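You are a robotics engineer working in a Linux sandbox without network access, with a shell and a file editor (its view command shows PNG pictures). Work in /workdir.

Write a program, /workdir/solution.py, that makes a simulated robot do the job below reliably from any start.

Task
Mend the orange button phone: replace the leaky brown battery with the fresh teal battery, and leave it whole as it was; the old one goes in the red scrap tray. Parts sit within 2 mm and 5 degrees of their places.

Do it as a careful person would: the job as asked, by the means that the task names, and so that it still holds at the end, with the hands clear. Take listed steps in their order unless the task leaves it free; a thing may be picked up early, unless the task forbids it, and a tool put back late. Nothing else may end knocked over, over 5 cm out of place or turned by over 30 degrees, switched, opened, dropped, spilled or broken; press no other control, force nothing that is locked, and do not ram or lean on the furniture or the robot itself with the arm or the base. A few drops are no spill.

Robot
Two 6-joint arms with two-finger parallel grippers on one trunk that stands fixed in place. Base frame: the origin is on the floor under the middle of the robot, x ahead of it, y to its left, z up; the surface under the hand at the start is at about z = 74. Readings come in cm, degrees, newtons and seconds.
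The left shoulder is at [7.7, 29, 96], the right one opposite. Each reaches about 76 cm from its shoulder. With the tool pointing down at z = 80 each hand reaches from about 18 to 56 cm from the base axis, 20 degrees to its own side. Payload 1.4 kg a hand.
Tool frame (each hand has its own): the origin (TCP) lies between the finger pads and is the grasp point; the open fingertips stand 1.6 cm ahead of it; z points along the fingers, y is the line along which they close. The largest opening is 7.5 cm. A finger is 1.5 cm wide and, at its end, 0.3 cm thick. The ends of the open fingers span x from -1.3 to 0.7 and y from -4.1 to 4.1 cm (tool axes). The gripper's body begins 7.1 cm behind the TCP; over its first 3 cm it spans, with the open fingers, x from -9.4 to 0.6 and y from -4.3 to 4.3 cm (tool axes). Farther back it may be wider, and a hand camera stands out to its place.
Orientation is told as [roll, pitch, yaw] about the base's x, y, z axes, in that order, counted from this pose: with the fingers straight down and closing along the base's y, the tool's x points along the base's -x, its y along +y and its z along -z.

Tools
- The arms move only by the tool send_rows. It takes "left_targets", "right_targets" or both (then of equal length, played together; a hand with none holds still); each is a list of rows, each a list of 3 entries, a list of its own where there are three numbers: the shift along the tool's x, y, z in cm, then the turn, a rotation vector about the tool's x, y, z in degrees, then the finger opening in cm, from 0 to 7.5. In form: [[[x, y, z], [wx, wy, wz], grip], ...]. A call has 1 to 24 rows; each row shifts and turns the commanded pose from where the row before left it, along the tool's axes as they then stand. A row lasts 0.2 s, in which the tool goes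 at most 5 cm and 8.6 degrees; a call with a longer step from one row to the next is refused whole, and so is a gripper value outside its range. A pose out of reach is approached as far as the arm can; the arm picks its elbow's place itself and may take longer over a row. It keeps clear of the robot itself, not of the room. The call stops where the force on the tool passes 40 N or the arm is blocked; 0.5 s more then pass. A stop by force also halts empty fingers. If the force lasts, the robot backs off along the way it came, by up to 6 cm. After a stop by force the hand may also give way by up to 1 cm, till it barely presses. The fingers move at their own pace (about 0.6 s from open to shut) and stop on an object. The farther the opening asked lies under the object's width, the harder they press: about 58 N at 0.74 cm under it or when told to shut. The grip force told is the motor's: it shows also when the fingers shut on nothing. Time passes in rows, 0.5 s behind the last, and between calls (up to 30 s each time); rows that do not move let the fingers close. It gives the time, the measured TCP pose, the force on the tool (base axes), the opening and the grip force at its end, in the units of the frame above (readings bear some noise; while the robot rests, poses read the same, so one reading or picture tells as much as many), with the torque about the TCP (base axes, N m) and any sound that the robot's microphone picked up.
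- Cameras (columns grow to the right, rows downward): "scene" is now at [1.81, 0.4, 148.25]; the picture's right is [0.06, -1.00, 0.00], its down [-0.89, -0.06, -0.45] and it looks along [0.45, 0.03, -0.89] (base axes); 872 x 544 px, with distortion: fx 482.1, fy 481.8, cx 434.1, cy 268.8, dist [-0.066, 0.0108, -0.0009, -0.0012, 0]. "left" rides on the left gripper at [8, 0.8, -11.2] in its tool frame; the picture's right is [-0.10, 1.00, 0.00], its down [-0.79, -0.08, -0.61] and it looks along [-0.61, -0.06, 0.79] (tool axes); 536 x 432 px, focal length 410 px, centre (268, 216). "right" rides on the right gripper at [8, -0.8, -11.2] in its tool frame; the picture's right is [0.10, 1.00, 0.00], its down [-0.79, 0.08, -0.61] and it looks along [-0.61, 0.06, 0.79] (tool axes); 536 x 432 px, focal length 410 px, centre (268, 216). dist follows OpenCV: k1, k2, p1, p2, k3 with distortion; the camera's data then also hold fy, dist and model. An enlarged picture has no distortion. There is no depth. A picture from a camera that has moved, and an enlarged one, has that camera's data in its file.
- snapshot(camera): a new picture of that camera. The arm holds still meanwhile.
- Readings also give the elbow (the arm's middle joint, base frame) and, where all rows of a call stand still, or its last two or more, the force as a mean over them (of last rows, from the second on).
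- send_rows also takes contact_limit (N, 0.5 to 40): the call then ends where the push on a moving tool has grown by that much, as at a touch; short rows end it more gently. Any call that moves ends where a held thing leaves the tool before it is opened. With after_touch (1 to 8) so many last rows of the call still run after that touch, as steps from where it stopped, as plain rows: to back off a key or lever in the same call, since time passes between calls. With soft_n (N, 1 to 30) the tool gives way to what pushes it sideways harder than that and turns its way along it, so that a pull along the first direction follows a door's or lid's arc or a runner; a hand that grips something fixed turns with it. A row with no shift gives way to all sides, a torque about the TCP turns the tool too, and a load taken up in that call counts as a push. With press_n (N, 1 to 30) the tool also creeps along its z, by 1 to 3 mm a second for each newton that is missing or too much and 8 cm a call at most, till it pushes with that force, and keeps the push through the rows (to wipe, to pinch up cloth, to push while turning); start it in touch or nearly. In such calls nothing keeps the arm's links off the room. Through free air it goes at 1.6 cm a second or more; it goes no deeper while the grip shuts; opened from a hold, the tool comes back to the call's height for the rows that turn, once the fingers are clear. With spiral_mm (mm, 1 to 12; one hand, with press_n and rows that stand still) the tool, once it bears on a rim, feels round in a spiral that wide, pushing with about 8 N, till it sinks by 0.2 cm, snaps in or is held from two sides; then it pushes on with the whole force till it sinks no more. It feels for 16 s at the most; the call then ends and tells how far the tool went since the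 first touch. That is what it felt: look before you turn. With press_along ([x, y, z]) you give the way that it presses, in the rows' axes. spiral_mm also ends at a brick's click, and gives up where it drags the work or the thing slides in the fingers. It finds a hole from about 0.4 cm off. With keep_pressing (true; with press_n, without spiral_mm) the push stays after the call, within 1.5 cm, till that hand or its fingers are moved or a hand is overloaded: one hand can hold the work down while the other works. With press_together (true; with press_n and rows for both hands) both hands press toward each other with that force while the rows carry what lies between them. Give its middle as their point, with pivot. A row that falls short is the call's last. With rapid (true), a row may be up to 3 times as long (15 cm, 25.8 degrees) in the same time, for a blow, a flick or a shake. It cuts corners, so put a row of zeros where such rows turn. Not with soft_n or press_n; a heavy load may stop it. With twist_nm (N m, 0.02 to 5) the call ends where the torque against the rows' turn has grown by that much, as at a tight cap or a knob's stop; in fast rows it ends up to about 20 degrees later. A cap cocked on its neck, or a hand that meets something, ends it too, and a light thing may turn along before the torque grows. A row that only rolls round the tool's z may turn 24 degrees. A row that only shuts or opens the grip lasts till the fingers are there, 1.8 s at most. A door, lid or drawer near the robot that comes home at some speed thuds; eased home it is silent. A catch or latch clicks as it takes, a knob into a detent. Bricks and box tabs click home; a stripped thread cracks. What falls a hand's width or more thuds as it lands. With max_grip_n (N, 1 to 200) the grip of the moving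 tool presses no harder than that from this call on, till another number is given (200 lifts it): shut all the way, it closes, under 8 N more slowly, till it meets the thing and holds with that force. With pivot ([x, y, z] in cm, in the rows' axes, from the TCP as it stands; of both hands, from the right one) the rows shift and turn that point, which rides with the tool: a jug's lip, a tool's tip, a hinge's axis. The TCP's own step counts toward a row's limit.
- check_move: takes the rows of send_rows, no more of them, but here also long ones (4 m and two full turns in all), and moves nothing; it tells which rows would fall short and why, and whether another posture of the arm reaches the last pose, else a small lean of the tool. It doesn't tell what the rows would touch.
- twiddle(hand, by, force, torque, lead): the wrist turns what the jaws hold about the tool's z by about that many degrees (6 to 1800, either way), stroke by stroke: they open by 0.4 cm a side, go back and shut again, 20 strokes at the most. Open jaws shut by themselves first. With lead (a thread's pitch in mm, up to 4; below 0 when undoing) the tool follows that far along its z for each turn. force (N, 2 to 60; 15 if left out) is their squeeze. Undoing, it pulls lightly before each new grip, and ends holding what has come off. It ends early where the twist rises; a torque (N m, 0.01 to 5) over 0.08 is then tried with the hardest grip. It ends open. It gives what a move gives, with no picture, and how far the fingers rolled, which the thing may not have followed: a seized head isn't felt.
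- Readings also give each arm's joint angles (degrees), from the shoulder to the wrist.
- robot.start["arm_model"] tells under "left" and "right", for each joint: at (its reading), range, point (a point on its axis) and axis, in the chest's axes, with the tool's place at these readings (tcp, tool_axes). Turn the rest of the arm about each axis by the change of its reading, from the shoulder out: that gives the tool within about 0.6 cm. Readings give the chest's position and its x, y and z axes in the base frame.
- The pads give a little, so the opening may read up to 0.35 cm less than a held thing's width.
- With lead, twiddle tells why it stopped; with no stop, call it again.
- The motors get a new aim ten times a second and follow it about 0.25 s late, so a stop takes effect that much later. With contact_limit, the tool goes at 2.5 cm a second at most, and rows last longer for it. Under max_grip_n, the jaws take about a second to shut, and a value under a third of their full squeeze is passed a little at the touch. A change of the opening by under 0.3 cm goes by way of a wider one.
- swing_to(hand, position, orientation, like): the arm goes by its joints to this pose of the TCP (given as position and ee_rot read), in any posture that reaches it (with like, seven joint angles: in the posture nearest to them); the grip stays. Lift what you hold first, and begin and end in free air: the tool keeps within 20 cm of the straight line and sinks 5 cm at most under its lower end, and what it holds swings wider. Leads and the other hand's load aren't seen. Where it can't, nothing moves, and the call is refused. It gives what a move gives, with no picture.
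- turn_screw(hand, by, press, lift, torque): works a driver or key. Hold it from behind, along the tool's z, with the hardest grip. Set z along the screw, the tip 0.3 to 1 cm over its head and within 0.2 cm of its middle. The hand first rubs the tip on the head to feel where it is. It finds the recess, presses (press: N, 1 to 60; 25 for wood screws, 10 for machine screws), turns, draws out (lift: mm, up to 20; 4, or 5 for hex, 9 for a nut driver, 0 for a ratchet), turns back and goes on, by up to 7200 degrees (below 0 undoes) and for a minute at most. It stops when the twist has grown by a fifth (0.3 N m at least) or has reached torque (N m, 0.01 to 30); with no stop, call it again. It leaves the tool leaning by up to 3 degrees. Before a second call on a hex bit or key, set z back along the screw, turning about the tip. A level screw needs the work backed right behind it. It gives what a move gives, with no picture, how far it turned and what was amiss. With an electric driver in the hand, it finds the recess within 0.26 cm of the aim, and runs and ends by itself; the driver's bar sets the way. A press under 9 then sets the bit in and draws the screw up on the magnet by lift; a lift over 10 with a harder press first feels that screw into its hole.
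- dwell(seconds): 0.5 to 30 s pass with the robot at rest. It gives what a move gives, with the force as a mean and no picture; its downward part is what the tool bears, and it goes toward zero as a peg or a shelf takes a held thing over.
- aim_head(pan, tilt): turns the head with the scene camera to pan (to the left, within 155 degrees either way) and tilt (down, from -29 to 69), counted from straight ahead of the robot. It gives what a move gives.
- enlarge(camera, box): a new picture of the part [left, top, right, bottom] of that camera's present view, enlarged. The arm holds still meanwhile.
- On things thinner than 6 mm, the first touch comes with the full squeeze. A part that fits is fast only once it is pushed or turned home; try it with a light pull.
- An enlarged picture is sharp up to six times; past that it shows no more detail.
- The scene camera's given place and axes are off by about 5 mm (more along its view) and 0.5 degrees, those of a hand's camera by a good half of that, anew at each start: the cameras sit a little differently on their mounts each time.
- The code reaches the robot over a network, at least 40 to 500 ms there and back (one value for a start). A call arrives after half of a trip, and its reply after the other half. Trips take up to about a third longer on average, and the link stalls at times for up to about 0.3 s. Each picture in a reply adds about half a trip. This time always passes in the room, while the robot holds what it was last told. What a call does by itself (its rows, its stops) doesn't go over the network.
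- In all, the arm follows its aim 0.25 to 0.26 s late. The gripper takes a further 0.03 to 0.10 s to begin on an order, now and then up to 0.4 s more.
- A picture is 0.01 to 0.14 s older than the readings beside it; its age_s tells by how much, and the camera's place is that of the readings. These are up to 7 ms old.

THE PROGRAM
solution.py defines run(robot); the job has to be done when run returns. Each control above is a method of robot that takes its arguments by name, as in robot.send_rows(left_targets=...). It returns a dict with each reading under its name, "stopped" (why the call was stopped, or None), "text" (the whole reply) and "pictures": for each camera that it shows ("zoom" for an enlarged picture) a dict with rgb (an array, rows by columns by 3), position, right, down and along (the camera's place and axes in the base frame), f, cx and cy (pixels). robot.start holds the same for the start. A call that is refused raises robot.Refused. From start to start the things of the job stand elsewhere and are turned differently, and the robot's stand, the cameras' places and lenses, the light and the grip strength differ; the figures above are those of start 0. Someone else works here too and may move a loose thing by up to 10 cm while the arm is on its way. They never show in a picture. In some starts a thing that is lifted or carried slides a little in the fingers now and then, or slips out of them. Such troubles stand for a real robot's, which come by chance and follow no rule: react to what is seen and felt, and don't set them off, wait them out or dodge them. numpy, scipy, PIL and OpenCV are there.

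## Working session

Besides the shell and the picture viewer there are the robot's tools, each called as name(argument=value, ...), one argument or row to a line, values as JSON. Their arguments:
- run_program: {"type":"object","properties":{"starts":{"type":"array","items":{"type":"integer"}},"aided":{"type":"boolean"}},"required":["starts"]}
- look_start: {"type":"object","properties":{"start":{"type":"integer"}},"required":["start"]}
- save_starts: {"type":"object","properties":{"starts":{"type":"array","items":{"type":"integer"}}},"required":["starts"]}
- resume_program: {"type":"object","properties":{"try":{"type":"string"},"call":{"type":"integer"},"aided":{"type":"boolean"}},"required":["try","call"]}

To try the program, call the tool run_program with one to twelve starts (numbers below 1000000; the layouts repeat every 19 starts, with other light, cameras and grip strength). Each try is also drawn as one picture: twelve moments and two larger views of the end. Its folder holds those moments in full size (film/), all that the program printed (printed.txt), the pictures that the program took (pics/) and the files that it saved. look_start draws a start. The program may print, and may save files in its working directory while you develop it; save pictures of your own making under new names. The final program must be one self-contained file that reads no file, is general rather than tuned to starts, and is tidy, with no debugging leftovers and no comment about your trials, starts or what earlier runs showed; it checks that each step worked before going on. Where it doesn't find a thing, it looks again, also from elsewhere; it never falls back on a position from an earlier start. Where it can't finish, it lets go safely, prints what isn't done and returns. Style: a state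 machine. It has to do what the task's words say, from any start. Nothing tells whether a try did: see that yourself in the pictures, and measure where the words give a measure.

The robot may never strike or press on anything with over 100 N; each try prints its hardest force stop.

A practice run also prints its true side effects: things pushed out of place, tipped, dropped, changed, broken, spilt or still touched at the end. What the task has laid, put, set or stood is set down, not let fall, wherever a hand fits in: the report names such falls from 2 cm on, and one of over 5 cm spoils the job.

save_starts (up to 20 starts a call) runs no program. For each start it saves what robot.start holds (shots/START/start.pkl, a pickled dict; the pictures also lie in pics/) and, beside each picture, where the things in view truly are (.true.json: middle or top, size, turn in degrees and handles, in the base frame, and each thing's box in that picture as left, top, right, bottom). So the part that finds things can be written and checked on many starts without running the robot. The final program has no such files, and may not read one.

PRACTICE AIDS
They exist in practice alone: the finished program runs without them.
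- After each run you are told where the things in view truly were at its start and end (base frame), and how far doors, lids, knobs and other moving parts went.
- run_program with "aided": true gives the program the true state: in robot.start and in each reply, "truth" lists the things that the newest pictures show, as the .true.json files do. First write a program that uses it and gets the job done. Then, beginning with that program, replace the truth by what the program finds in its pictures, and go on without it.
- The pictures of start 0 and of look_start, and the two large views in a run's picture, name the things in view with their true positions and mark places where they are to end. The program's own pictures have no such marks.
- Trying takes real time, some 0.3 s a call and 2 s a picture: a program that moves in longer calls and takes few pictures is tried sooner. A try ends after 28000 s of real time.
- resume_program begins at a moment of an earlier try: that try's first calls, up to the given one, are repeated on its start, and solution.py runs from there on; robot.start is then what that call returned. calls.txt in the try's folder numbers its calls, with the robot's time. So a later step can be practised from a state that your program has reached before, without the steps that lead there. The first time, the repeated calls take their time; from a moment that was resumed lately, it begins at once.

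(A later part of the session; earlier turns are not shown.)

```bash
cd /workdir; ls; wc -l src/*.py; cat dev/mk.sh; diff -r v/src_bak6 src | head -300
```

```text
__pycache__
dev
log.txt
pics
runs
shots
solution.py
src
start0
v
  501 src/a_vision.py
  456 src/b_robot.py
  445 src/c_task.py
 1402 total
#!/bin/bash
cd /workdir; cat src/a_vision.py src/b_robot.py src/c_task.py "$@" > solution.py; python3 -m py_compile solution.py && wc -l solution.py
diff -r v/src_bak6/a_vision.py src/a_vision.py
258a259,264
> def cover_on_phone_edges(eye):
>     """Against the phone's head, the cover's upper end does not show."""
>     edges = cover_edges(eye)
>     return edges[edges[:, 4] < 0.999]
> 
> 
281c287
< COVER = Thing("cover", (7.6, 4.8, 0.77), 1.0, (("orange", -3.8, 3.8),), (cover_edges,))
---
> COVER = Thing("cover", (7.6, 4.8, 0.77), 1.0, (("orange", -3.8, 3.8),), (cover_edges, cover_on_phone_edges))
300a307
> UNSEEN = Sighting(FAR_AWAY, 0.0)
366c373
<     best = Sighting(None, 0.0)
---
>     best = UNSEEN
442c449
<     """Points of bare table for a part, well clear of the leaflet. Near and roomy ones come first."""
---
>     """Points of bare table for a part, well clear of the leaflet. Near, roomy and easily seen ones come first."""
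448c455,456
<     return points[np.argsort(norm(points[:, :2] - near[:2, 3], axis=1) + 5 * np.maximum(7 - room, 0))]
---
>     cramped = 5 * np.maximum(7 - room, 0) + 1.5 * np.maximum(NEAREST + 9 - points[:, 0], 0)
>     return points[np.argsort(norm(points[:, :2] - near[:2, 3], axis=1) + cramped)]
455a464,468
> def bears_lens(view, pose):
>     """Whether a supposed cover is in truth the upper part of the phone."""
>     return any(view.share("dark", pose @ shift(x), 0.5, 0.5) > 0.3 for x in (2.5, -2.5))
> 
> 
461c474,475
<     return max((improve(view, thing, way) for way in ways), key=partial(likeness, view, thing))
---
>     found = max((improve(view, thing, way) for way in ways), key=partial(likeness, view, thing))
>     return UNSEEN if thing is COVER and bears_lens(view, found.pose) else found
diff -r v/src_bak6/c_task.py src/c_task.py
54c54
<     """All the ways in which a hand might grip a part."""
---
>     """All the ways in which a hand might grip a part. Leaning forward is a last resort, close to the robot's stand."""
56,57c56,57
<     return [Grasp(1, pitch, hand, shift(off_centre) @ turn(z=way) @ astride(depth, pitch))
<             for way, pitch, hand in product((0, 180), (0, 12, 25), hands)]
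---
>     return [Grasp(1 if pitch >= 0 else 0.25, pitch, hand, shift(off_centre) @ turn(z=way) @ astride(depth, pitch))
>             for way, pitch, hand in product((0, 180), (0, 12, 25, -12), hands)]
147c147
<         """Whether the phone is closed, and its pose. A part that has fallen on the open phone may hide it."""
---
>         """Whether the phone is closed, and its pose. A fallen part may hide it, or only make it look closed."""
156c156
<         return look is CLOSED, pose
---
>         return self.link.catch != "pop", pose
186c186
<         hides_phone = part is not OLD and not self.closed and within(pose, OPEN, self.phone, 2)
---
>         hides_phone = part is not OLD and within(pose, OPEN, self.phone, 2)
270,272c270,274
<         if not self.to_do:
<             return State.INSPECT
<         return State.LIFT_COVER if self.closed and FRESH in self.to_do else State.FIND_PART
---
>         if self.closed and FRESH in self.to_do:
>             return State.LIFT_COVER
>         if self.closed and COVER in self.to_do:
>             self.to_do.remove(COVER)
>         return State.FIND_PART if self.to_do else State.INSPECT
301,302c303,306
<         in_bay = [self.phone @ BAY] if part is OLD and not self.closed else []
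<         self.part, self.place = self.locate(part, hints=in_bay)
---
>         hints = [self.phone @ BAY] if part is OLD and not self.closed else []
>         if part is COVER and self.overview.share("orange", self.phone @ BACK, 3, 2) > 0.5:
>             hints = [self.phone @ BACK]
>         self.part, self.place = self.locate(part, hints=hints)
324c328
<             if following in (State.SEAT_FRESH, State.SEAT_COVER) and not self.closed:
---
>             if following in (State.SEAT_FRESH, State.SEAT_COVER):
333c337
<                 return State.FASTEN_COVER if part is COVER and self.closed else following
---
>                 return following
386c390
<         hand = self.hand
---
>         hand, start = self.hand, self.phone
390c394,396
<             self.cover_error()
---
>             error = self.cover_error()
>             if apart(self.phone, start) > 1.2 or norm(error[:2]) > 1.2 or abs(error[5]) > 6:
>                 raise Trouble("the cover does not slide home")
402d407
<         self.to_do.remove(COVER)
406,408d410
<         if not self.closed:
<             self.to_do.append(COVER)
<             raise Trouble("the phone is not closed")
421c423
<         if hand.part and self.failed in DELIVERY.values() and self.link.catch != "snap":
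---
>         if hand.part and self.failed in (*DELIVERY.values(), State.FASTEN_COVER) and self.link.catch != "snap":
```

```bash
cd /workdir; cat src/a_vision.py
```

```text
"""Mend the orange phone: cover off, old battery into the scrap tray, fresh battery in, cover on.

Units are cm, degrees and N; poses are 4 x 4 matrices. A thing's frame lies in the middle of its top face, with x
toward the phone's head and z up. The head camera finds things roughly. Each hand then measures them with its own
camera and moves relative to what it sees, so the errors of the arm's readings cancel.
"""
import re
from collections import Counter, namedtuple
from contextlib import suppress
from enum import Enum
from functools import partial
from itertools import chain, islice, product
from operator import attrgetter, itemgetter

import cv2
import numpy as np
from numpy.linalg import inv, norm
from scipy.ndimage import gaussian_filter1d
from scipy.spatial.transform import Rotation

TABLE = 74.0
# The stretch of table that is searched, and how near to the robot a hand can still get at a thing.
BENCH_MIDDLE, BENCH_HALF, NEAREST = 44, (26, 46), 22.5
LEAFLET_WIDTH, LEAFLET_LEAN = 42, 30


class Trouble(Exception):
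    """A step did not work out."""


class Blocked(Trouble):
    """The fingers have come down on something."""


# ---------------------------------------------------------------- poses

def frame(axes=np.eye(3), origin=(0, 0, 0)):
    pose = np.eye(4)
    pose[:3, :3], pose[:3, 3] = axes, origin
    return pose


def shift(x=0.0, y=0.0, z=0.0):
    return frame(origin=(x, y, z))


def turn(x=0.0, y=0.0, z=0.0):
    return frame(Rotation.from_rotvec([x, y, z], degrees=True).as_matrix())


def to_six(pose):
    """The pose as a shift and a rotation vector."""
    return np.r_[pose[:3, 3], Rotation.from_matrix(pose[:3, :3]).as_rotvec(degrees=True)]


def from_six(six):
    return shift(*six[:3]) @ turn(*six[3:])


def place(pose, points):
    return np.asarray(points) @ pose[:3, :3].T + pose[:3, 3]


def heading(pose):
    return np.degrees(np.arctan2(pose[1, 0], pose[0, 0]))


def lean(pose):
    return np.degrees(np.arccos(min(pose[2, 2], 1)))


def offset(pose, goal):
    """How far a pose is shifted and turned from its goal, in the axes that both are given in."""
    return np.r_[pose[:3, 3] - goal[:3, 3], to_six(pose @ inv(goal))[3:]]


def displaced(pose, by):
    """The pose with this offset added."""
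    return frame(turn(*by[3:])[:3, :3] @ pose[:3, :3], pose[:3, 3] + by[:3])


def apart(one, other):
    """The level distance between two poses."""
    return norm(one[:2, 3] - other[:2, 3])


FAR_AWAY = shift(200)


# ---------------------------------------------------------------- pictures

class View:
    """A picture with its camera's pose and a mask of what the robot itself hides."""

    def __init__(self, picture, pose=None):
        axes = np.array([picture["right"], picture["down"], picture["along"]]).T
        self.pose = frame(Rotation.from_matrix(axes).as_matrix(), picture["position"]) if pose is None else pose
        self.rgb = picture["rgb"].astype(np.float32)
        self.focal = picture["f"]
        self.centre = np.array([picture["cx"], picture["cy"]]) - 0.5
        self.radial = picture["dist"][:2] if "dist" in picture else (0, 0)
        self.hidden = np.zeros(self.rgb.shape[:2], np.uint8)

    def project(self, points):
        local = place(inv(self.pose), points)
        ray = local[..., :2] / np.maximum(local[..., 2:], 0.5)
        r2 = np.minimum((ray ** 2).sum(-1, keepdims=True), 2)
        return self.centre + self.focal * ray * (1 + self.radial[0] * r2 + self.radial[1] * r2 ** 2)

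    def sample(self, pixels):
        return cv2.remap(self.rgb, pixels.astype(np.float32), None, cv2.INTER_LINEAR, borderMode=cv2.BORDER_REPLICATE)

    def shows(self, pixels):
        height, width = self.hidden.shape
        column, row = np.moveaxis(np.round(pixels).astype(int), -1, 0)
        inside = (column >= 4) & (row >= 4) & (column < width - 4) & (row < height - 4)
        return inside & (self.hidden[row.clip(0, height - 1), column.clip(0, width - 1)] == 0)

    def hide(self, points):
        """Mask the convex hull of these points."""
        hull = cv2.convexHull(np.round(self.project(points)).astype(np.int32))
        cv2.fillConvexPoly(self.hidden, hull, 1)
        cv2.polylines(self.hidden, [hull], True, 1, 5)

    def hide_balls(self, balls):
        """Mask balls given as rows of x, y, z and radius."""
        depths = place(inv(self.pose), balls[:, :3])[:, 2]
        for pixel, depth, radius in zip(self.project(balls[:, :3]), depths, balls[:, 3]):
            if depth > radius:
                cv2.circle(self.hidden, np.round(pixel).astype(int).tolist(), int(self.focal * radius / depth), 1, -1)

    def from_above(self, plane, half_x, half_y, cell):
        """A grid on this plane: its points, the colour masks there and where it is in sight."""
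        x, y = np.meshgrid(np.arange(-half_x, half_x, cell), np.arange(-half_y, half_y, cell), indexing="ij")
        points = place(plane, np.stack([x, y, 0 * x], -1))
        pixels = self.project(points)
        return points, colours(self.sample(pixels), self.rgb[::8, ::8]), self.shows(pixels)

    def share(self, colour, plane, half_x, half_y):
        """The share of this colour in the visible part of a rectangle."""
        _, masks, seen = self.from_above(plane, half_x, half_y, 0.1)
        return masks[colour][seen].sum() / max(seen.sum(), 30)


def tints(rgb):
    """Red over green, green over blue, and brightness."""
    level = np.log(rgb + 12)
    return level[..., 0] - level[..., 1], level[..., 1] - level[..., 2], rgb.max(-1)


def table_like(warm, yellow, bright):
    return (abs(warm - 0.11) < 0.2) & (abs(yellow - 0.2) < 0.2) & (bright > 60)


def colours(rgb, whole):
    """Colour masks. Brown and white are much like the table, so they are judged against it in the whole picture.

    Where glare has burnt out a channel, the tint is stronger than it shows.
    """
    warm, yellow, bright = shown = tints(rgb)
    around = np.stack(tints(whole), -1).reshape(-1, 3)
    table = around[table_like(*around.T) & (around[:, 1] > 0.09) & (around[:, 2] > 90)]
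    usual = np.median(np.vstack([table, [[0.1, 0.2, 170]] * 20]), 0)
    warmer, yellower, brighter = (tint - level for tint, level in zip(shown, usual))
    burnt = rgb > 249
    glowing, bluish = warm + 0.22 * burnt[..., 0], yellow - 0.07 * burnt[..., 2]
    return {
        "orange": (glowing > 0.3 + 0.25 * yellow) & (yellow > 0.3),
        "red": (glowing > 0.5) & (yellow < 0.28),
        "teal": (warm < -0.22) & (bluish > -0.1),
        "dark": (abs(warm) < 0.3) & (abs(yellow) < 0.2) & (bright < 90),
        "table": table_like(*shown) | burnt.all(-1),
        "brown": (abs(warmer - 0.17) < 0.13) & (abs(yellower - 0.17) < 0.22) & (brighter < -12),
        "white": (abs(warmer + 0.05) < 0.15) & (abs(yellower + 0.22) < 0.14) & (brighter > -60) | burnt.all(-1),
    }


# ---------------------------------------------------------------- edge models

# What sets the left side of an edge off from its right side. DULL is brown or grey on blue; LINE is a thin dark line.
WARM, DULL, ORANGE, GREEN, DARK, BRIGHT, LINE = range(7)


def contrast(rgb, kind):
    red, green, blue = np.moveaxis(np.log(rgb + 12), -1, 0)
    if kind in (WARM, DULL):
        return (1 if kind == WARM else 2) * (red - blue)
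    if kind == ORANGE:
        return 1.4 * (green - blue) + 0.7 * (red - green)
    if kind == GREEN:
        return 2 * (green - blue) + 0.7 * (green - red)
    return (2 if kind == BRIGHT else -2) * np.log(rgb.sum(-1) + 36)


def line(start, end, kind, step=0.15, trim=0.1):
    """Edge samples, one a row: point, direction, kind."""
    start, length = np.array(start, float), norm(np.subtract(end, start))
    along = (end - start) / length
    spots = np.linspace(trim, length - trim, max(2, int(length / step)))[:, None]
    return np.c_[start + spots * along, np.tile([*along, kind], (len(spots), 1))]


def arc(x, y, z, radius, first, last, kind, step=0.12):
    count = int(np.radians(last - first) * radius / step)
    angle = np.radians(first + (last - first) * (np.arange(count) + 0.5) / count)
    cos, sin, one = np.cos(angle), np.sin(angle), np.ones(count)
    return np.c_[x + radius * cos, y + radius * sin, z * one, -sin, cos, 0 * one, kind * one]


def label(x0, x1, y0, y1, z, kind):
    corners = [(x0, y0, z), (x1, y0, z), (x1, y1, z), (x0, y1, z)]
    return np.vstack([line(corners[i - 1], corners[i], kind, 0.1, 0.06) for i in range(4)])


def outline(x0, x1, half, r0, r1, kind, z=0.0):
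    """A rectangle whose corners at x0 and x1 are rounded by r0 and r1."""
    edges = [line((x0 + r0, -half, z), (x1 - r1, -half, z), kind), line((x1, r1 - half, z), (x1, half - r1, z), kind),
             line((x1 - r1, half, z), (x0 + r0, half, z), kind), line((x0, half - r0, z), (x0, r0 - half, z), kind)]
    corners = ((x1 - r1, r1 - half, r1, -90), (x1 - r1, half - r1, r1, 0),
               (x0 + r0, half - r0, r0, 90), (x0 + r0, r0 - half, r0, 180))
    return np.vstack(edges + [arc(x, y, z, r, first, first + 90, kind, 0.08) for x, y, r, first in corners if r])


def facing(edges, eye):
    """How squarely the wall under each edge faces the eye."""
    sight = eye - edges[:, :3]
    return (edges[:, 4] * sight[:, 0] - edges[:, 3] * sight[:, 1]) / norm(sight, axis=1)


def silhouette(edges, eye, depth):
    """The outline of a slab with this top: walls that face the eye show their lower edge."""
    edges = edges.copy()
    edges[facing(edges, eye) > 0, 2] -= depth
    return edges


LENS = arc(4.32, 0, 0, 0.65, 0, 360, DARK)
SEAM = line((2.0, -2.3, 0), (2.0, 2.3, 0), LINE)
PLUS_MARK = label(1.4, 1.8, -1.5, -0.3, -0.17, WARM)
RIBS = np.vstack([line((x, -1, 0), (x, 1, 0), DARK) for x in (-2.98, -2.67, -2.36)])


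def closed_phone_edges(eye):
    return np.vstack([silhouette(outline(-5.6, 5.6, 2.4, 0.7, 0.7, ORANGE), eye, 0.77), SEAM, LENS])


def open_phone_edges(chassis, eye):
    head = outline(2.03, 5.6, 2.4, 0, 0.7, ORANGE)
    head = head[(head[:, 4] > -0.999) | (facing(head, eye) < 0)]
    upper, lower = (outline(-5.58, 5.6, 2.3, 0.7, 0.7, chassis, z) for z in (-0.72, -1.42))
    body = np.vstack([upper[facing(upper, eye) < -0.03], lower[facing(lower, eye) > 0.2]])
    return np.vstack([silhouette(head, eye, 0.77), LENS, PLUS_MARK, body[body[:, 0] < 1]])


def cover_edges(eye):
    return silhouette(outline(-3.8, 3.8, 2.4, 0.7, 0, ORANGE), eye, 0.77)


def cover_on_phone_edges(eye):
    """Against the phone's head, the cover's upper end does not show."""
    edges = cover_edges(eye)
    return edges[edges[:, 4] < 0.999]


def battery_edges(wrapper, barcode, eye):
    """Walls that face the eye are left out: their lower edge is lost in shadow or in the bay."""
    edges = outline(-2.65, 2.27, 1.7, 0, 0, wrapper)
    edges = edges[np.where(edges[:, 4] > 0.999, edges[:, 1] > -0.2, facing(edges, eye) < 0.03)]
    return np.vstack([edges, label(2.28, 2.65, -1.51, -0.3, 0, WARM), label(-2.185, -1.444, -1.377, 0.33, 0, barcode)])


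def finger_edges(opening):
    corners = np.array([[0.5, 0, 1.5], [0.5, 0.281, 1.61], [0.53, 0.748, -1.18], [0.57, 2.337, -5.1],
                        [-0.77, -0.024, 1.4], [-3.865, 0.128, -2.1]]) + [0, opening / 2, 0]
    stretches = ((1, 0, 0.05, 0.08), (2, 1, 0.13, 0.25), (3, 2, 0.2, 0.3), (4, 5, 0.3, 0.3))
    mirrored = corners * [1, -1, 1]
    return np.vstack([line(corners[a], corners[b], DARK, step, trim) for a, b, step, trim in stretches]
                     + [line(mirrored[b], mirrored[a], DARK, step, trim) for a, b, step, trim in stretches])


# top: usual height over the table; patches: stretches of the top face as (colour, from x, to x);
# models: what its edges look like from a given eye, one for each kind of ground.
Thing = namedtuple("Thing", "name size top patches models")
CLOSED = Thing("closed phone", (11.2, 4.8, 1.5), 2.1, (("orange", -5.6, 5.6),), (closed_phone_edges,))
OPEN = Thing("open phone", (11.2, 4.8, 1.5), 2.1, (("orange", 2.0, 5.6), ("dark", -5.6, -4.2)),
             (partial(open_phone_edges, DULL), partial(open_phone_edges, DARK)))
COVER = Thing("cover", (7.6, 4.8, 0.77), 1.0, (("orange", -3.8, 3.8),), (cover_edges, cover_on_phone_edges))
OLD = Thing("old battery", (5.3, 3.4, 0.55), 1.3, (("brown", -2.6, 2.6),),
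            (partial(battery_edges, GREEN, BRIGHT), partial(battery_edges, DULL, BRIGHT)))
FRESH = Thing("fresh battery", (5.3, 3.4, 0.55), 1.3, (("teal", -2.6, 2.6),), (partial(battery_edges, GREEN, WARM),))
TRAY = Thing("scrap tray", (15.0, 12.0, 3.0), 1.5, (("red", -7.5, 7.5),), ())
PARTS = (OLD, FRESH, COVER)

# Where the parts belong, in the phone's frame.
BAY = shift(-1.44, 0, -0.23)
BACK = shift(-1.8, 0, 0)


def corners_of(thing, pose):
    length, width, height = thing.size
    return place(pose, list(product((-length / 2, length / 2), (-width / 2, width / 2), (0, -height))))


# ---------------------------------------------------------------- finding things

Sighting = namedtuple("Sighting", "pose quality")
UNSEEN = Sighting(FAR_AWAY, 0.0)
# How many pixels an edge is sought across, round by round.
NEAR, MID, WIDE = (6, 3, 2), (14, 10, 6, 3, 2), (30, 20, 12, 6, 3, 2)
# How far a guessed pose may be off, along and about its own axes.
UNSURE, TRACKED = (2, 2, 1, 4, 4, 6), (0.5, 0.5, 0.2, 0.8, 0.8, 2)
HELD, SLIPPED = (0.2, 0.1, 0.15, 0.7, 1.5, 0.7), (1, 0.1, 0.5, 1.5, 10, 1.5)
# The quality of a fit: the share of its visible edge samples that match.
POOR, FAIR, GOOD, SURE = 0.6, 0.7, 0.8, 0.93
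NUDGES = [from_six(1e-3 * axis) for axis in np.eye(6)]


def trace(view, edges, pose, reach):
    """Seek each edge sample across its edge, within reach pixels.

    Gives the pixels found, the normals, which samples are in sight and which of them have met an edge.
    """
    pixels = view.project(place(pose, edges[:, :3]))
    along = view.project(place(pose, edges[:, :3] + 0.01 * edges[:, 3:6])) - pixels
    along /= norm(along, axis=1, keepdims=True) + 1e-12
    normals = np.c_[-along[:, 1], along[:, 0]]
    offsets = np.arange(-reach - 3, reach + 3.01, 0.5)
    grid = pixels[:, None] + offsets[None, :, None] * normals[:, None]
    profile = sum(view.sample(grid + side * along[:, None]) for side in (-1.5, 0, 1.5)) / 3
    value = np.zeros(profile.shape[:2])
    for kind in np.unique(edges[:, 6]):
        value[edges[:, 6] == kind] = contrast(profile[edges[:, 6] == kind], kind)
    is_line = edges[:, 6] == LINE
    ridge, step = value[:, 6:-6] - np.maximum(value[:, 1:-11], value[:, 11:-1]), value[:, 3:-9] - value[:, 9:-3]
    response = gaussian_filter1d(np.where(is_line[:, None], ridge, step), 1, axis=1) * view.shows(grid[:, 6:-6])
    best = np.argmax(response * (1 - 0.4 * (offsets[6:-6] / reach) ** 2), 1)
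    index = np.arange(len(edges))

    window = profile[index[:, None], best[:, None] + np.arange(13)]
    ramp = np.einsum("nkc,nc->nk", window, window[:, :2].mean(1) - window[:, -2:].mean(1))
    slope = np.clip(ramp[:, :-1] - ramp[:, 1:], 0, None) ** 2 + 1e-9
    light = window.sum(2)
    dip = np.clip(np.minimum(light[:, :2].mean(1), light[:, -2:].mean(1))[:, None] - light, 0, None) ** 2 + 1e-9
    fine = np.where(is_line, dip @ (np.arange(13) - 6) / dip.sum(1), slope @ (np.arange(12) - 5.5) / slope.sum(1))
    seen = view.shows(pixels)
    found = pixels + (offsets[6 + best] + 0.5 * fine)[:, None] * normals
    return found, normals, seen, seen & (response[index, best] > 0.15)


def fit(view, model, guess, reaches, doubt):
    """Fit an edge model to the view by robust least squares. An unsure guess needs more of its edges in sight."""
    pose = guess
    for reach in reaches:
        stiffness = (reach / np.array(doubt, float)) ** 2
        edges = model(place(inv(pose), view.pose[:3, 3]))
        found, normals, seen, met = trace(view, edges, pose, reach)

        def misses(trial):
            return ((view.project(place(trial, edges[:, :3])) - found) * normals).sum(1)

        for round_ in range(4):
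            miss = misses(pose)
            slopes = np.stack([(misses(pose @ nudge) - miss) / 1e-3 for nudge in NUDGES], 1)
            weights = met / (1 + (miss / max(0.5, 0.5 * reach * 0.6 ** round_)) ** 2)
            normal = slopes.T @ (weights[:, None] * slopes) + np.diag(stiffness)
            pull = slopes.T @ (weights * miss) + stiffness * to_six(inv(guess) @ pose)
            pose = pose @ from_six(-np.linalg.solve(normal, pull))
    return Sighting(pose, (met & (abs(misses(pose)) < 1)).sum() / max(seen.sum(), 60 if doubt is UNSURE else 40))


def best_of(sightings):
    """The best sighting; a convincing one ends the search."""
    best = UNSEEN
    for sighting in sightings:
        best = max(best, sighting, key=attrgetter("quality"))
        if best.quality > SURE:
            break
    return best


def follow(view, thing, last, doubt):
    """Fit the thing near its last pose, seeking farther only if needed."""
    return best_of(fit(view, model, last, reaches, doubt) for reaches in (MID, NEAR, WIDE) for model in thing.models)


def improve(view, thing, sighting):
    """A partial fit may cling to a wrong edge: try it with either end swung aside, shifted, or leaning on something."""
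    end = 0.35 * thing.size[0]
    swings = [shift(x) @ turn(z=angle) @ shift(-x) for x in (end, -end) for angle in (5, -5)]
    shifts = [shift(0.6), shift(-0.6), shift(y=0.6), shift(y=-0.6)]
    leans = [turn(x, y) for x, y in product((0, 12, -12, 26, -26), (0, 12, -12))]
    rounds = [(swings + shifts, MID, 0), (leans, WIDE, 0.04), (leans[:9], MID, 0.04)]
    for changes, reaches, gain in rounds if thing in PARTS else rounds[:1]:
        if 0.15 < sighting.quality < SURE:
            other = best_of(fit(view, model, sighting.pose @ change, reaches, UNSURE)
                            for change in changes for model in thing.models)
            sighting = other if other.quality > sighting.quality + gain else sighting
    return sighting


def spot(view, thing, centre, half_x, half_y, least=0.45, cell=0.25):
    """Match the thing's colour patches in a top view. Yields level poses, the likeliest first."""
    points, masks, seen = view.from_above(shift(*centre), half_x, half_y, cell)
    votes = {colour: np.where(seen, 2.0 * masks[colour] - 1, 0).astype(np.float32) for colour, _, _ in thing.patches}
    radius = int((norm(thing.size[:2]) / 2 + 1.5) / cell)
    x, y = np.mgrid[-radius:radius + 1, -radius:radius + 1] * cell
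    angles = np.arange(-90, 90 if len(thing.patches) == 1 else 270, 5)
    scores = np.zeros((len(angles), *seen.shape), np.float32)
    for score, angle in zip(scores, np.radians(angles)):
        along, across = x * np.cos(angle) + y * np.sin(angle), y * np.cos(angle) - x * np.sin(angle)
        for colour, x0, x1 in thing.patches:
            outside = np.maximum(np.maximum(x0 - along, along - x1), abs(across) - thing.size[1] / 2)
            inner, ring = outside < 0, (outside > 0.1) & (outside < 1.1)
            kernel = (inner / inner.sum() - ring / ring.sum()) / (2 * len(thing.patches))
            score += cv2.filter2D(votes[colour], -1, kernel.astype(np.float32), borderType=cv2.BORDER_CONSTANT)
    while scores.max() >= least:
        k, i, j = np.unravel_index(scores.argmax(), scores.shape)
        yield Sighting(shift(*points[i, j]) @ turn(z=angles[k]), float(scores[k, i, j]))
        scores[:, norm(points - points[i, j], axis=2) < thing.size[1]] = 0


def find_leaflet(view, cell=0.2):
    """A frame in the middle of the leaflet's foot. The sheet leans back from there, and x points away behind it.

    The foot is the nearest long straight line behind which the picture turns white.
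    """
    points, masks, seen = view.from_above(shift(BENCH_MIDDLE + 10, 0, TABLE), *BENCH_HALF, cell)
    white = masks["white"] & seen
    onsets = points[1:-1][seen[:-2] & ~white[:-2] & white[1:-1] & white[2:]]
    distances, lines = np.arange(0, 100, cell), []
    for across in (turn(z=angle) for angle in np.arange(-30, 30, 0.5)):
        lengths = np.convolve(np.histogram(onsets @ across[:3, 0], distances)[0], [cell] * 3, "same")
        lines += [(min(length, LEAFLET_WIDTH) - 0.5 * distance, across @ shift(distance, 0, TABLE))
                  for length, distance in zip(lengths, distances[1:]) if length > 0.6 * LEAFLET_WIDTH]
    if not lines:
        return FAR_AWAY
    _, foot = max(lines, key=itemgetter(0))
    x, y, _ = place(inv(foot), onsets).T
    return foot @ shift(y=np.median(y[abs(x) < 3 * cell])) @ turn(y=LEAFLET_LEAN)


def distance_from(leaflet, points):
    """How far points are from the leaflet and the space behind it."""
    x, y, _ = np.moveaxis(place(inv(leaflet), points), -1, 0)
    return np.hypot(np.maximum(-x, 0), np.maximum(abs(y) - LEAFLET_WIDTH / 2 - 2, 0))


def free_places(view, near, leaflet, cell=0.5):
    """Points of bare table for a part, well clear of the leaflet. Near, roomy and easily seen ones come first."""
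    points, masks, seen = view.from_above(shift(BENCH_MIDDLE, 0, TABLE), *BENCH_HALF, cell)
    bare = cv2.medianBlur(np.uint8(masks["table"] & seen), 3)
    room = cv2.distanceTransform(np.pad(bare, 1), cv2.DIST_L2, 5)[1:-1, 1:-1] * cell
    free = (room > 5.2) & (distance_from(leaflet, points) > 11)
    points, room = points[::2, ::2][free[::2, ::2]], room[::2, ::2][free[::2, ::2]]
    cramped = 5 * np.maximum(7 - room, 0) + 1.5 * np.maximum(NEAREST + 9 - points[:, 0], 0)
    return points[np.argsort(norm(points[:, :2] - near[:2, 3], axis=1) + cramped)]


def likeness(view, thing, sighting):
    """The cover's outline is much the same both ways round, so the ribs at its lower end count as well."""
    return sighting.quality + (0.2 * trace(view, RIBS, sighting.pose, 6)[3].mean() if thing is COVER else 0)


def bears_lens(view, pose):
    """Whether a supposed cover is in truth the upper part of the phone."""
    return any(view.share("dark", pose @ shift(x), 0.5, 0.5) > 0.3 for x in (2.5, -2.5))


def recognise(view, thing, rough):
    """Fit the thing's edges around a rough pose, either way round."""
    tries = list(product((0, -0.4, 0.4, -0.8, 0.8), (MID, WIDE), thing.models))
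    ways = [best_of(fit(view, model, rough @ turn(z=way) @ shift(x), reaches, UNSURE) for x, reaches, model in tries)
            for way in (0, 180)]
    found = max((improve(view, thing, way) for way in ways), key=partial(likeness, view, thing))
    return UNSEEN if thing is COVER and bears_lens(view, found.pose) else found


def has_colour(view, thing, pose):
    """Whether enough of the thing is in sight there, in its own colour."""
    colour, first, last = thing.patches[0]
    _, masks, seen = view.from_above(pose @ shift((first + last) / 2), (last - first) / 2, thing.size[1] / 2, 0.1)
    return (masks[colour] & seen).mean() > 0.25


def search(view, thing, centre, radius, most=4):
    """Yields sightings of the thing around this point."""
    for rough in islice(spot(view, thing, centre, radius, radius, least=0.25), most):
        found = recognise(view, thing, rough.pose) if thing.models else rough
        if found.quality and has_colour(view, thing, found.pose):
            yield found


def holds_old_battery(view, tray, cell=0.2):
    """Whether there is a brown patch inside the tray's red outline."""
    _, masks, seen = view.from_above(tray, 11, 11, cell)
    red = cv2.medianBlur(np.uint8(masks["red"] & seen), 3)
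    outlines, _ = cv2.findContours(red, cv2.RETR_EXTERNAL, cv2.CHAIN_APPROX_SIMPLE)
    if not outlines:
        return False
    inside = cv2.fillConvexPoly(np.zeros_like(red), cv2.convexHull(max(outlines, key=cv2.contourArea)), 1)
    return (cv2.erode(inside, np.ones((7, 7))) & masks["brown"] & seen).sum() * cell ** 2 > 3
```

```bash
cd /workdir; cat src/b_robot.py
```

```text
# ---------------------------------------------------------------- the robot

DOWN = frame(np.diag([-1.0, 1.0, -1.0]))
HOVER = 5.0
# An upward force beyond the joints' friction.
TOUCH = 6.0

# Tool axes. Balls are x, y, z, radius; a finger's y counts outward from its pad.
FINGER_BALLS = np.array([[0, 0.2, 1.1, 0.55], [-0.4, 0.3, 0, 0.9], [-0.5, 0.7, -1.8, 1.1], [-2.2, 0.5, -1.6, 0.9],
                         [-0.7, 1.1, -3.8, 1.3], [-3.8, 0.9, -3.4, 1.1], [-0.8, 1.2, -6, 1.5], [-3.4, 1.2, -6, 1.5],
                         [-5.8, 1.2, -5.6, 1.5], [-7.6, 1.2, -6.8, 1.5]])
BODY_BALLS = np.array([[x, y, -8.6, 2.0] for x in (-1, -4.4, -7.8) for y in (-2.9, 0, 2.9)]
                      + [[-4.4, 0, z, 3.5] for z in (-11, -14, -17)]
                      + [[2, 0, -11, 1.3], [5, 0, -12.5, 1.5], [8.7, 0, -12, 2.2]])
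KNUCKLE = [[0.55, 0.85, -1.1], [0.55, 0, -1.1], [-3.1, 0, -1.1]]
FINGER_HULLS = np.array([[[0.55, 0, 1.7], [0.55, 0.35, 1.7], [-0.6, -0.05, 1.7], *KNUCKLE],
                         [*KNUCKLE, [0.6, 2.5, -5.2], [0.6, 2.5, -7], [-8, 0, -6.5]]])
BODY_HULL = np.array(list(product((-9.4, 0.5), (-6, 6), (-6.15, -8))))
# The plate that the arms stand on: its front edge, and its lower and upper face.
STAND_FRONT, STAND_LOW, STAND_HIGH = 15.2, 79.0, 85.3
# How far each joint's command must lead before the joint overcomes its friction, in degrees.
SLACK = np.array([0.11, 0.29, 0.12, 0.1, 0.14, 0.13])


def astride(depth, pitch=0.0):
    """The tool's pose in a part's frame, with the fingertips this deep beside it and the wrist pitched back."""
    return shift(z=-depth) @ turn(y=-pitch) @ DOWN @ shift(-0.1 - min(pitch / 30, 0.45), 0, -1.6)


def has_moved(before, after):
    error = offset(after, before)
    return norm(error[:2]) > 3 or abs(error[5]) > 20


def still(thing, before, after):
    """The newer pose, provided that the thing lies about where it did."""
    if has_moved(before, after):
        raise Trouble(f"the {thing.name} has moved")
    return after


def gap(balls, others):
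    return (norm(balls[:, None, :3] - others[None, :, :3], axis=2) - balls[:, None, 3] - others[None, :, 3]).min()


# ease is 1 for a well bent elbow. A nearly straight one is unsteady, and a folded one stiff.
Posture = namedtuple("Posture", "balls ease")


class Arm:
    """The arm's kinematics and bulk."""

    def __init__(self, model, chest):
        self.moving = [i for i, axis in enumerate(model["axis"]) if np.any(axis)]
        self.start, self.limits = (np.array(model[key])[self.moving] for key in ("at", "range"))
        axes, points = (np.array(model[key])[self.moving] for key in ("axis", "point"))
        self.axes = axes @ chest[:3, :3].T / norm(axes, axis=1, keepdims=True)
        self.points = place(chest, points)
        self.tool = chest @ frame(Rotation.from_matrix(np.transpose(model["tool_axes"])).as_matrix(), model["tcp"])
        self.neighbour = None  # the other arm's balls when it is parked
        self.leaflet = FAR_AWAY

    def forward(self, joints):
        """The tool's pose, the joints' places, and the tool's shift and turn for a degree of each joint."""
        link, points, axes = np.eye(4), [], []
        turns = Rotation.from_rotvec(self.axes * (joints - self.start)[:, None], degrees=True).as_matrix()
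        for rotation, point, axis in zip(turns, self.points, self.axes):
            link = link @ frame(rotation, point - rotation @ point)
            points.append(place(link, point))
            axes.append(link[:3, :3] @ axis)
        pose = link @ self.tool
        return pose, np.array(points), np.c_[np.radians(np.cross(axes, pose[:3, 3] - points)), axes].T

    def solve(self, goal):
        """Joint angles for this pose, clear of their limits and of a stretched elbow, or None."""
        joints, (low, high) = self.start, self.limits.T
        for _ in range(25):
            pose, _, slopes = self.forward(joints)
            error = offset(goal, pose)
            if abs(error).max() < 0.01:
                return joints if min(*(joints - low), *(high - joints)) > 6 and joints[2] > 32 else None
            step = np.linalg.solve(slopes.T @ slopes + 1e-4 * np.eye(6), slopes.T @ error)
            joints = np.clip(joints + step * min(1, 25 / abs(step).max()), low, high)
        return None

    def balls(self, joints, opening):
        """Balls that enclose the hand and the forearm."""
        pose, points, _ = self.forward(joints)
        finger = FINGER_BALLS + [0, opening / 2, 0, 0]
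        hand = np.vstack([finger, finger * [1, -1, 1, 1], BODY_BALLS])
        hand[:, :3] = place(pose, hand[:, :3])
        elbow, wrist, base = points[2], points[3], place(pose, [-4.4, 0, -16.6])
        motor = base + 6 * (points[4] - base) / norm(points[4] - base)
        forearm = [[*(wrist + share * (elbow - wrist)), 4.2] for share in np.linspace(0.2, 1, 5)]
        return np.vstack([hand, [*motor, 3.9], [*(motor + wrist) / 2, 4], [*wrist, 4.8], forearm])

    def before_leaflet(self, balls):
        return (distance_from(self.leaflet, balls[:, :3]) - balls[:, 3]).min()

    def posture(self, goal, opening):
        """The arm at this pose, or None where that is out of reach or too near the robot's stand or the leaflet."""
        joints = self.solve(goal)
        if joints is None:
            return None
        balls = self.balls(joints, opening)
        x, _, z, radius = balls.T
        to_stand = np.hypot(np.maximum(x - STAND_FRONT, 0), z - z.clip(STAND_LOW, STAND_HIGH)) - radius
        if to_stand.min() < 0.7 or self.before_leaflet(balls) < 2:
            return None
        return Posture(balls, np.interp(joints[2], (30, 65, 130, 170), (0, 1, 1, 0.3)))

    def ease(self, goal):
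        """How well the arm works at this pose and above it, clear of the parked one: from 0 (not at all) to 1."""
        if abs(heading(goal @ DOWN)) > 100:
            return 0
        least = 1
        for height in (0, HOVER):
            posture = self.posture(shift(z=height) @ goal, 5)
            if posture is None or gap(posture.balls, self.neighbour) < 2:
                return 0
            least = min(least, posture.ease)
        return least


class Link:
    """Calls the robot. Keeps its newest readings and what was last heard of the cover's catch."""

    def __init__(self, robot):
        self.robot, self.readings, self.catch = robot, robot.start, None

    def act(self, control, **arguments):
        try:
            self.readings = getattr(self.robot, control)(**arguments)
        except self.robot.Refused as refusal:
            raise Trouble(f"the robot refused a move: {refusal}") from refusal
        heard = " ".join(text for text in self.readings["text"].splitlines() if text.startswith("heard"))
        self.catch = [self.catch, *re.findall("snap|pop", heard)][-1]
        return self.readings

    def picture(self, camera, box=None):
        if box is None:
            return self.robot.snapshot(camera=camera)["pictures"][camera]
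        return self.robot.enlarge(camera=camera, box=[float(edge) for edge in box])["pictures"]["zoom"]


class Hand:
    """One arm with its gripper and camera. part is what it holds, and hold that part's pose in the tool's frame."""

    def __init__(self, link, name):
        self.link, self.name, self.side = link, name, 1 if name == "left" else -1
        start = link.readings
        self.arm = Arm(start["arm_model"][name], frame(np.transpose(start["chest axes"]), start["chest position"]))
        self.rest = shift(24, 34 * self.side, TABLE + 23) @ turn(z=20 * self.side) @ DOWN
        self.asked_opening, self.part, self.hold, self.mount, self.other = 7.5, None, np.eye(4), None, None
        self.slack, self.way_out = np.zeros(6), None

    def pair_with(self, other):
        self.other, self.arm.neighbour = other, other.arm.posture(other.rest, 7.5).balls

    @property
    def pose(self):
        readings = self.link.readings
        axes = Rotation.from_euler("xyz", readings[f"{self.name}_ee_rot"], degrees=True).as_matrix()
        return frame(axes, readings[f"{self.name}_position"]) @ DOWN

    @property
    def opening(self):
        return self.link.readings[f"{self.name}_width"]

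    @property
    def upthrust(self):
        return self.link.readings[f"{self.name}_ft_force"][2]

    @property
    def grip_depth(self):
        """How far the fingertips reach below the top of the held part."""
        return -place(inv(self.hold), [[0.55, 0, 1.6], [-0.3, 0, 1.6]])[:, 2].min()

    @property
    def joints(self):
        return np.array(self.link.readings[f"{self.name}_joint angles"])[self.arm.moving]

    @property
    def balls(self):
        return self.arm.balls(self.joints, self.opening)

    # Moving

    def send(self, steps, **options):
        """Play steps of (shift, turn)."""
        rows = [[list(map(float, step[:3])), list(map(float, step[3:])), self.asked_opening] for step in steps]
        reply = self.link.act("send_rows", **{f"{self.name}_targets": rows}, **options)
        if self.part and self.opening < self.part.size[1] - 0.8:
            lost, self.part = self.part, None
            raise Trouble(f"the {lost.name} left the fingers")
        if reply["stopped"]:
            raise Trouble(f"the {self.name} arm was stopped: {reply['stopped']}")

    def move(self, goal, pace=2.5, rests=0):
        """One straight move from the read pose to the goal, plus the slack of the joints that turn back."""
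        slopes = self.arm.forward(self.joints)[2]
        turns = np.linalg.lstsq(slopes, offset(goal, self.pose), rcond=None)[0]
        before, self.slack = self.slack, np.where(abs(turns) > 0.03, np.sign(turns) * SLACK, self.slack)
        way = to_six(inv(self.pose) @ displaced(goal, slopes @ (self.slack - before)))
        count = int(max(norm(way[:3]) / pace, norm(way[3:]) / 7)) + 1
        steps = [np.r_[turn(*way[3:] * i / count)[:3, :3].T @ way[:3], way[3:]] / count for i in range(count)]
        steps += [np.zeros(6)] * rests
        for first in range(0, len(steps), 24):
            self.send(steps[first:first + 24])

    def relax(self):
        """Take back the slack, which the joints would slowly creep through."""
        lead, self.slack = self.arm.forward(self.joints)[2] @ self.slack, np.zeros(6)
        self.send([to_six(inv(self.pose) @ displaced(self.pose, -lead))])

    def nudge(self, goal):
        """A slow, fine move. Small errors are corrected only in part, which keeps the arm from hunting."""
        error = offset(goal, self.pose)
        self.move(displaced(self.pose, error * np.where(abs(error) < 0.25, 0.7, 1)), 0.7, rests=2)

    def go(self, goal, pace=2.5, within=1.0):
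        """Move till the soft arm has arrived. Where it hunts, correct less and ask for less."""
        for share, allowed in ((1, within), (1, within), (0.6, within), (0.6, 2 * within), (1, 2 * within)):
            self.move(displaced(self.pose, share * offset(goal, self.pose)), pace)
            error = offset(self.pose, goal)
            if norm(error[:3]) < allowed and norm(error[3:]) < 4:
                return
        raise Trouble(f"the {self.name} arm did not get to its goal")

    def rise(self, height, pace=1.0):
        self.go(shift(z=height) @ self.pose, pace, within=0.7)

    def jaws(self, opening, rows=2, **options):
        self.asked_opening = float(opening)
        self.send(np.zeros((rows, 6)), **options)

    def press(self, force, down, rows=12, slide=(0, 0, 0), **options):
        """Push along a direction of the base frame, and slide so far meanwhile."""
        down, slide = np.array([down / norm(down), slide]) @ self.pose[:3, :3]
        self.send([np.r_[slide / rows, 0, 0, 0]] * rows, press_n=force, press_along=down.tolist(), **options)

    def lift_off(self):
        """Take back any push, which the soft arm has stored in its command, and rise just clear."""
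        start = self.pose[2, 3]
        for _ in range(10):
            self.move(shift(z=1) @ self.pose, 0.4)
            if self.pose[2, 3] > start + 0.8:
                return
        raise Trouble(f"the {self.name} hand does not come free")

    def park(self):
        if self.way_out is not None:
            way_out, self.way_out = self.way_out, None
            self.lift_off()
            self.go(way_out, 1.0)
        if norm(self.pose[:3, 3] - self.rest[:3, 3]) > 3:
            if self.pose[2, 3] < TABLE + 7:
                self.rise(TABLE + 8.5 - self.pose[2, 3])
            self.go(self.rest, 3.5, within=2)

    # Seeing

    def calibrate(self):
        """Find where the camera sits on the gripper from its own open fingers, which need a bright ground."""
        for x, y, opening in ((0, 0, 7.5), (9, 5, 5.0), (9, -12, 7.5), (16, -4, 5.0)):
            self.asked_opening = opening
            self.go(shift(x, y * self.side) @ self.rest, 3.5, within=2)
            self.jaws(opening)
            view = View(self.link.picture(self.name))
            view.pose = inv(self.pose) @ view.pose
            edges = finger_edges(self.opening)
            fingers = fit(view, lambda eye: edges, np.eye(4), (50, *WIDE), (1, 1, 1, 0.3, 0.3, 0.3))
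            if fingers.quality > GOOD:
                self.mount = inv(fingers.pose) @ view.pose
                return
        raise Trouble(f"the {self.name} camera does not show its fingers clearly")

    def look(self):
        """A view with the robot and the held part masked. It also notes how the part now sits in the fingers."""
        pose = self.pose
        view = View(self.link.picture(self.name), pose @ self.mount)
        view.hide(place(pose, BODY_HULL))
        for hull, side in product(FINGER_HULLS, (1, -1)):
            view.hide(place(pose, (hull + [0, self.opening / 2, 0]) * [1, side, 1]))
        view.hide_balls(self.other.balls)
        if self.part:
            held = follow(view, self.part, pose @ self.hold, HELD)
            if held.quality < FAIR:
                slips = (pose @ turn(y=angle) @ self.hold @ shift(x)
                         for angle, x in product((0, 12, -12, 25, -25, 45, -45), (0, 0.6, -0.6)))
                slipped = best_of(fit(view, model, slip, WIDE, SLIPPED) for slip in slips for model in self.part.models)
                held = slipped if slipped.quality > held.quality + 0.08 else held
            if held.quality < POOR:
                raise Trouble(f"the {self.part.name} is not seen properly in the fingers")
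            self.hold = inv(pose) @ held.pose
            view.hide(corners_of(self.part, pose @ self.hold))
        return view

    def seek(self, thing, guess, view=None):
        """Find a thing around where it was last seen."""
        view = view or self.look()
        near = improve(view, thing, follow(view, thing, guess, UNSURE))
        found = best_of(chain([near], search(view, thing, guess[:3, 3], 14)))
        if found.quality < GOOD:
            raise Trouble(f"the {self.name} hand does not see the {thing.name}")
        return found.pose

    def track(self, thing, last, view=None):
        """The thing's pose now. While the other hand grips the phone it may hide it, but also keeps it in place."""
        view = view or self.look()
        found = follow(view, thing, last, TRACKED)
        if found.quality > FAIR:
            return found.pose
        return last if self.other.part else self.seek(thing, last, view)

    # Moving by sight

    def hover(self, thing, guess, spot_on_it):
        """Go over a thing and give its pose as this hand sees it."""
        self.go(shift(z=HOVER) @ guess @ spot_on_it, within=1.5)
        return self.seek(thing, guess)

    def align(self, thing, pose, spot_on_it, tolerance):
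        """Bring the tool to a pose in the thing's frame, within a tolerance along each of that frame's axes."""
        for _ in range(10):
            self.nudge(pose @ spot_on_it)
            if self.upthrust > TOUCH:
                self.lift_off()
                raise Blocked(f"something is in the fingers' way at the {thing.name}")
            pose = still(thing, pose, self.track(thing, pose))
            error = offset(inv(pose) @ self.pose, spot_on_it)
            if np.all(abs(error[:3]) < tolerance) and norm(error[3:]) < 2:
                return pose
        if np.all(abs(error[:3]) < 2 * np.array(tolerance)):
            return pose
        raise Trouble(f"the {self.name} hand does not settle at the {thing.name}")

    def straddle(self, part, thing, pose, grip):
        """Bring the open fingers down on both sides of a part. The pose and the grip are those of the thing seen."""
        self.asked_opening = part.size[1] + (1.0 if part is COVER else 0.7)
        pose = self.align(thing, pose, shift(z=1.1) @ grip, (0.35, 0.17, 0.3))
        pose = self.align(thing, pose, grip, (0.3, 0.25, 0.1))
        self.relax()
        return pose

    def draw(self, part, pose, grip, way):
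        """Draw a part along under the shut fingertips."""
        self.jaws(0, 3, max_grip_n=20)
        pose = self.align(part, pose, shift(z=0.8) @ grip, (0.3, 0.3, 0.3))
        self.press(3, -pose[:3, 2], 7)
        self.press(3, -pose[:3, 2], 16, slide=pose[:3, :3] @ way)
        self.lift_off()

    def clasp(self, part, pose, force):
        """Close on the part, which centres it between the fingers."""
        self.jaws(0, 6, max_grip_n=force)
        if abs(self.opening - part.size[1]) > 0.4:
            raise Trouble(f"the fingers closed to {self.opening:.1f} cm, not on the {part.name}")
        seen = inv(self.pose) @ pose
        self.part, self.hold = part, shift(y=-seen[1, 3]) @ seen
        self.look()

    def release(self):
        """Open wider than the phone, so that the fingers cannot take hold of it."""
        self.part = None
        self.jaws(OPEN.size[1] + 1, 4)

    def carry(self, goal, height):
        """Take the held part to above the goal, with its underside at this height."""
        for over, pace in ((self.pose @ self.hold, 0.6), (goal, 1.5)):
            lift = height - corners_of(self.part, over)[:, 2].min()
            self.go(shift(z=lift) @ over @ inv(self.hold), pace, within=0.5)
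            self.look()

    def seat(self, phone, home, rim, play, landed):
        """Lower the held part by sight into the phone, from the height rim on within this play of its home.

        It is done at the height landed. Where the part comes down on an edge, it is lifted and lined up anew, once.
        """
        stalled, last_height, lifted = 0, np.inf, False
        for _ in range(30):
            phone = still(OPEN, phone, self.track(OPEN, phone))
            error = offset(inv(phone) @ self.pose @ self.hold, home)
            height, tilt = error[2], abs(error[3:]).max()
            inside = np.all(abs(error[:2]) < 2 * np.array(play)) and tilt < 4
            on_line = np.all(abs(error[:2]) < np.add(play, 0.3 * max(height - rim - 0.2, 0))) and tilt < 1.5
            sinking = on_line or inside and height < rim - 0.2
            stalled = stalled + 1 if sinking and last_height - 0.05 < height < rim + 0.2 else 0
            stuck, last_height = stalled > 2 or self.upthrust > TOUCH, height
            if inside and height < (landed + 0.15 if stalled > 1 or stuck else landed) or self.link.catch == "snap":
                return phone
            if stuck and lifted:
                break
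            if stuck:
                self.lift_off()
                lifted = True
            else:
                target = min(height - 0.35, rim + 0.3) if sinking else rim + 0.3
                self.nudge(phone @ shift(z=target) @ home @ inv(self.hold))
        self.lift_off()
        raise Trouble(f"the {self.part.name} does not go into its place")

    def lower(self):
        """Lower the held part till it rests: it then pushes back, or the soft arm no longer follows its command."""
        stalled = 0
        with suppress(Trouble):
            for _ in range(20):
                before = self.pose[2, 3]
                self.move(shift(z=-0.5) @ self.pose, 0.4)
                stalled = stalled + 1 if before - self.pose[2, 3] < 0.17 else 0
                if stalled == 3 or self.upthrust > TOUCH:
                    break
            self.move(shift(z=0.3 * max(stalled, 0.6)) @ self.pose, 0.4)

    def set_down(self):
        self.lower()
        pose = self.pose @ self.hold
        self.release()
        self.rise(HOVER)
        return pose


class Head:
    """The scene camera."""

    def __init__(self, link, hands):
        self.link, self.hands = link, hands

    def aim(self, pan, tilt):
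        self.link.act("aim_head", pan=pan, tilt=tilt)

    def look(self, box=None):
        view = View(self.link.picture("scene", box))
        for hand in self.hands:
            view.hide_balls(hand.balls)
        return view

    def find(self, thing, view, hints=()):
        """The thing's pose or None. Hints and colour suggest places; the edges in a close view must agree."""
        suggested = (each for each in spot(view, thing, (BENCH_MIDDLE, 0, TABLE + thing.top), *BENCH_HALF)
                     if each.pose[0, 3] > NEAREST and distance_from(self.hands[0].arm.leaflet, each.pose[:3, 3]) > 0)
        if not thing.models:
            return next((each.pose for each in suggested if each.quality > 0.55), None)
        size = np.array(view.hidden.shape[::-1])
        for rough in [*hints, *(each.pose for each in islice(suggested, 8))]:
            corner = np.clip(view.project(rough[:3, 3]) - size / 10, 0, size * 4 / 5)
            close = self.look([*corner, *(corner + size / 5)])
            pose, quality = best_of(chain([recognise(close, thing, rough)], search(close, thing, rough[:3, 3], 8, 1)))
            plausible = quality > FAIR and lean(pose) < 45 and abs(pose[2, 3] - rough[2, 3]) < 3.5
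            if plausible and has_colour(close, thing, pose):
                eye, sight = close.pose[:3, 3], pose[:3, 3] - close.pose[:3, 3]
                axes = pose if thing in PARTS and lean(pose) > 10 else turn(z=heading(pose))
                return frame(axes[:3, :3], eye + sight * (rough[2, 3] - eye[2]) / sight[2])
        return None
```

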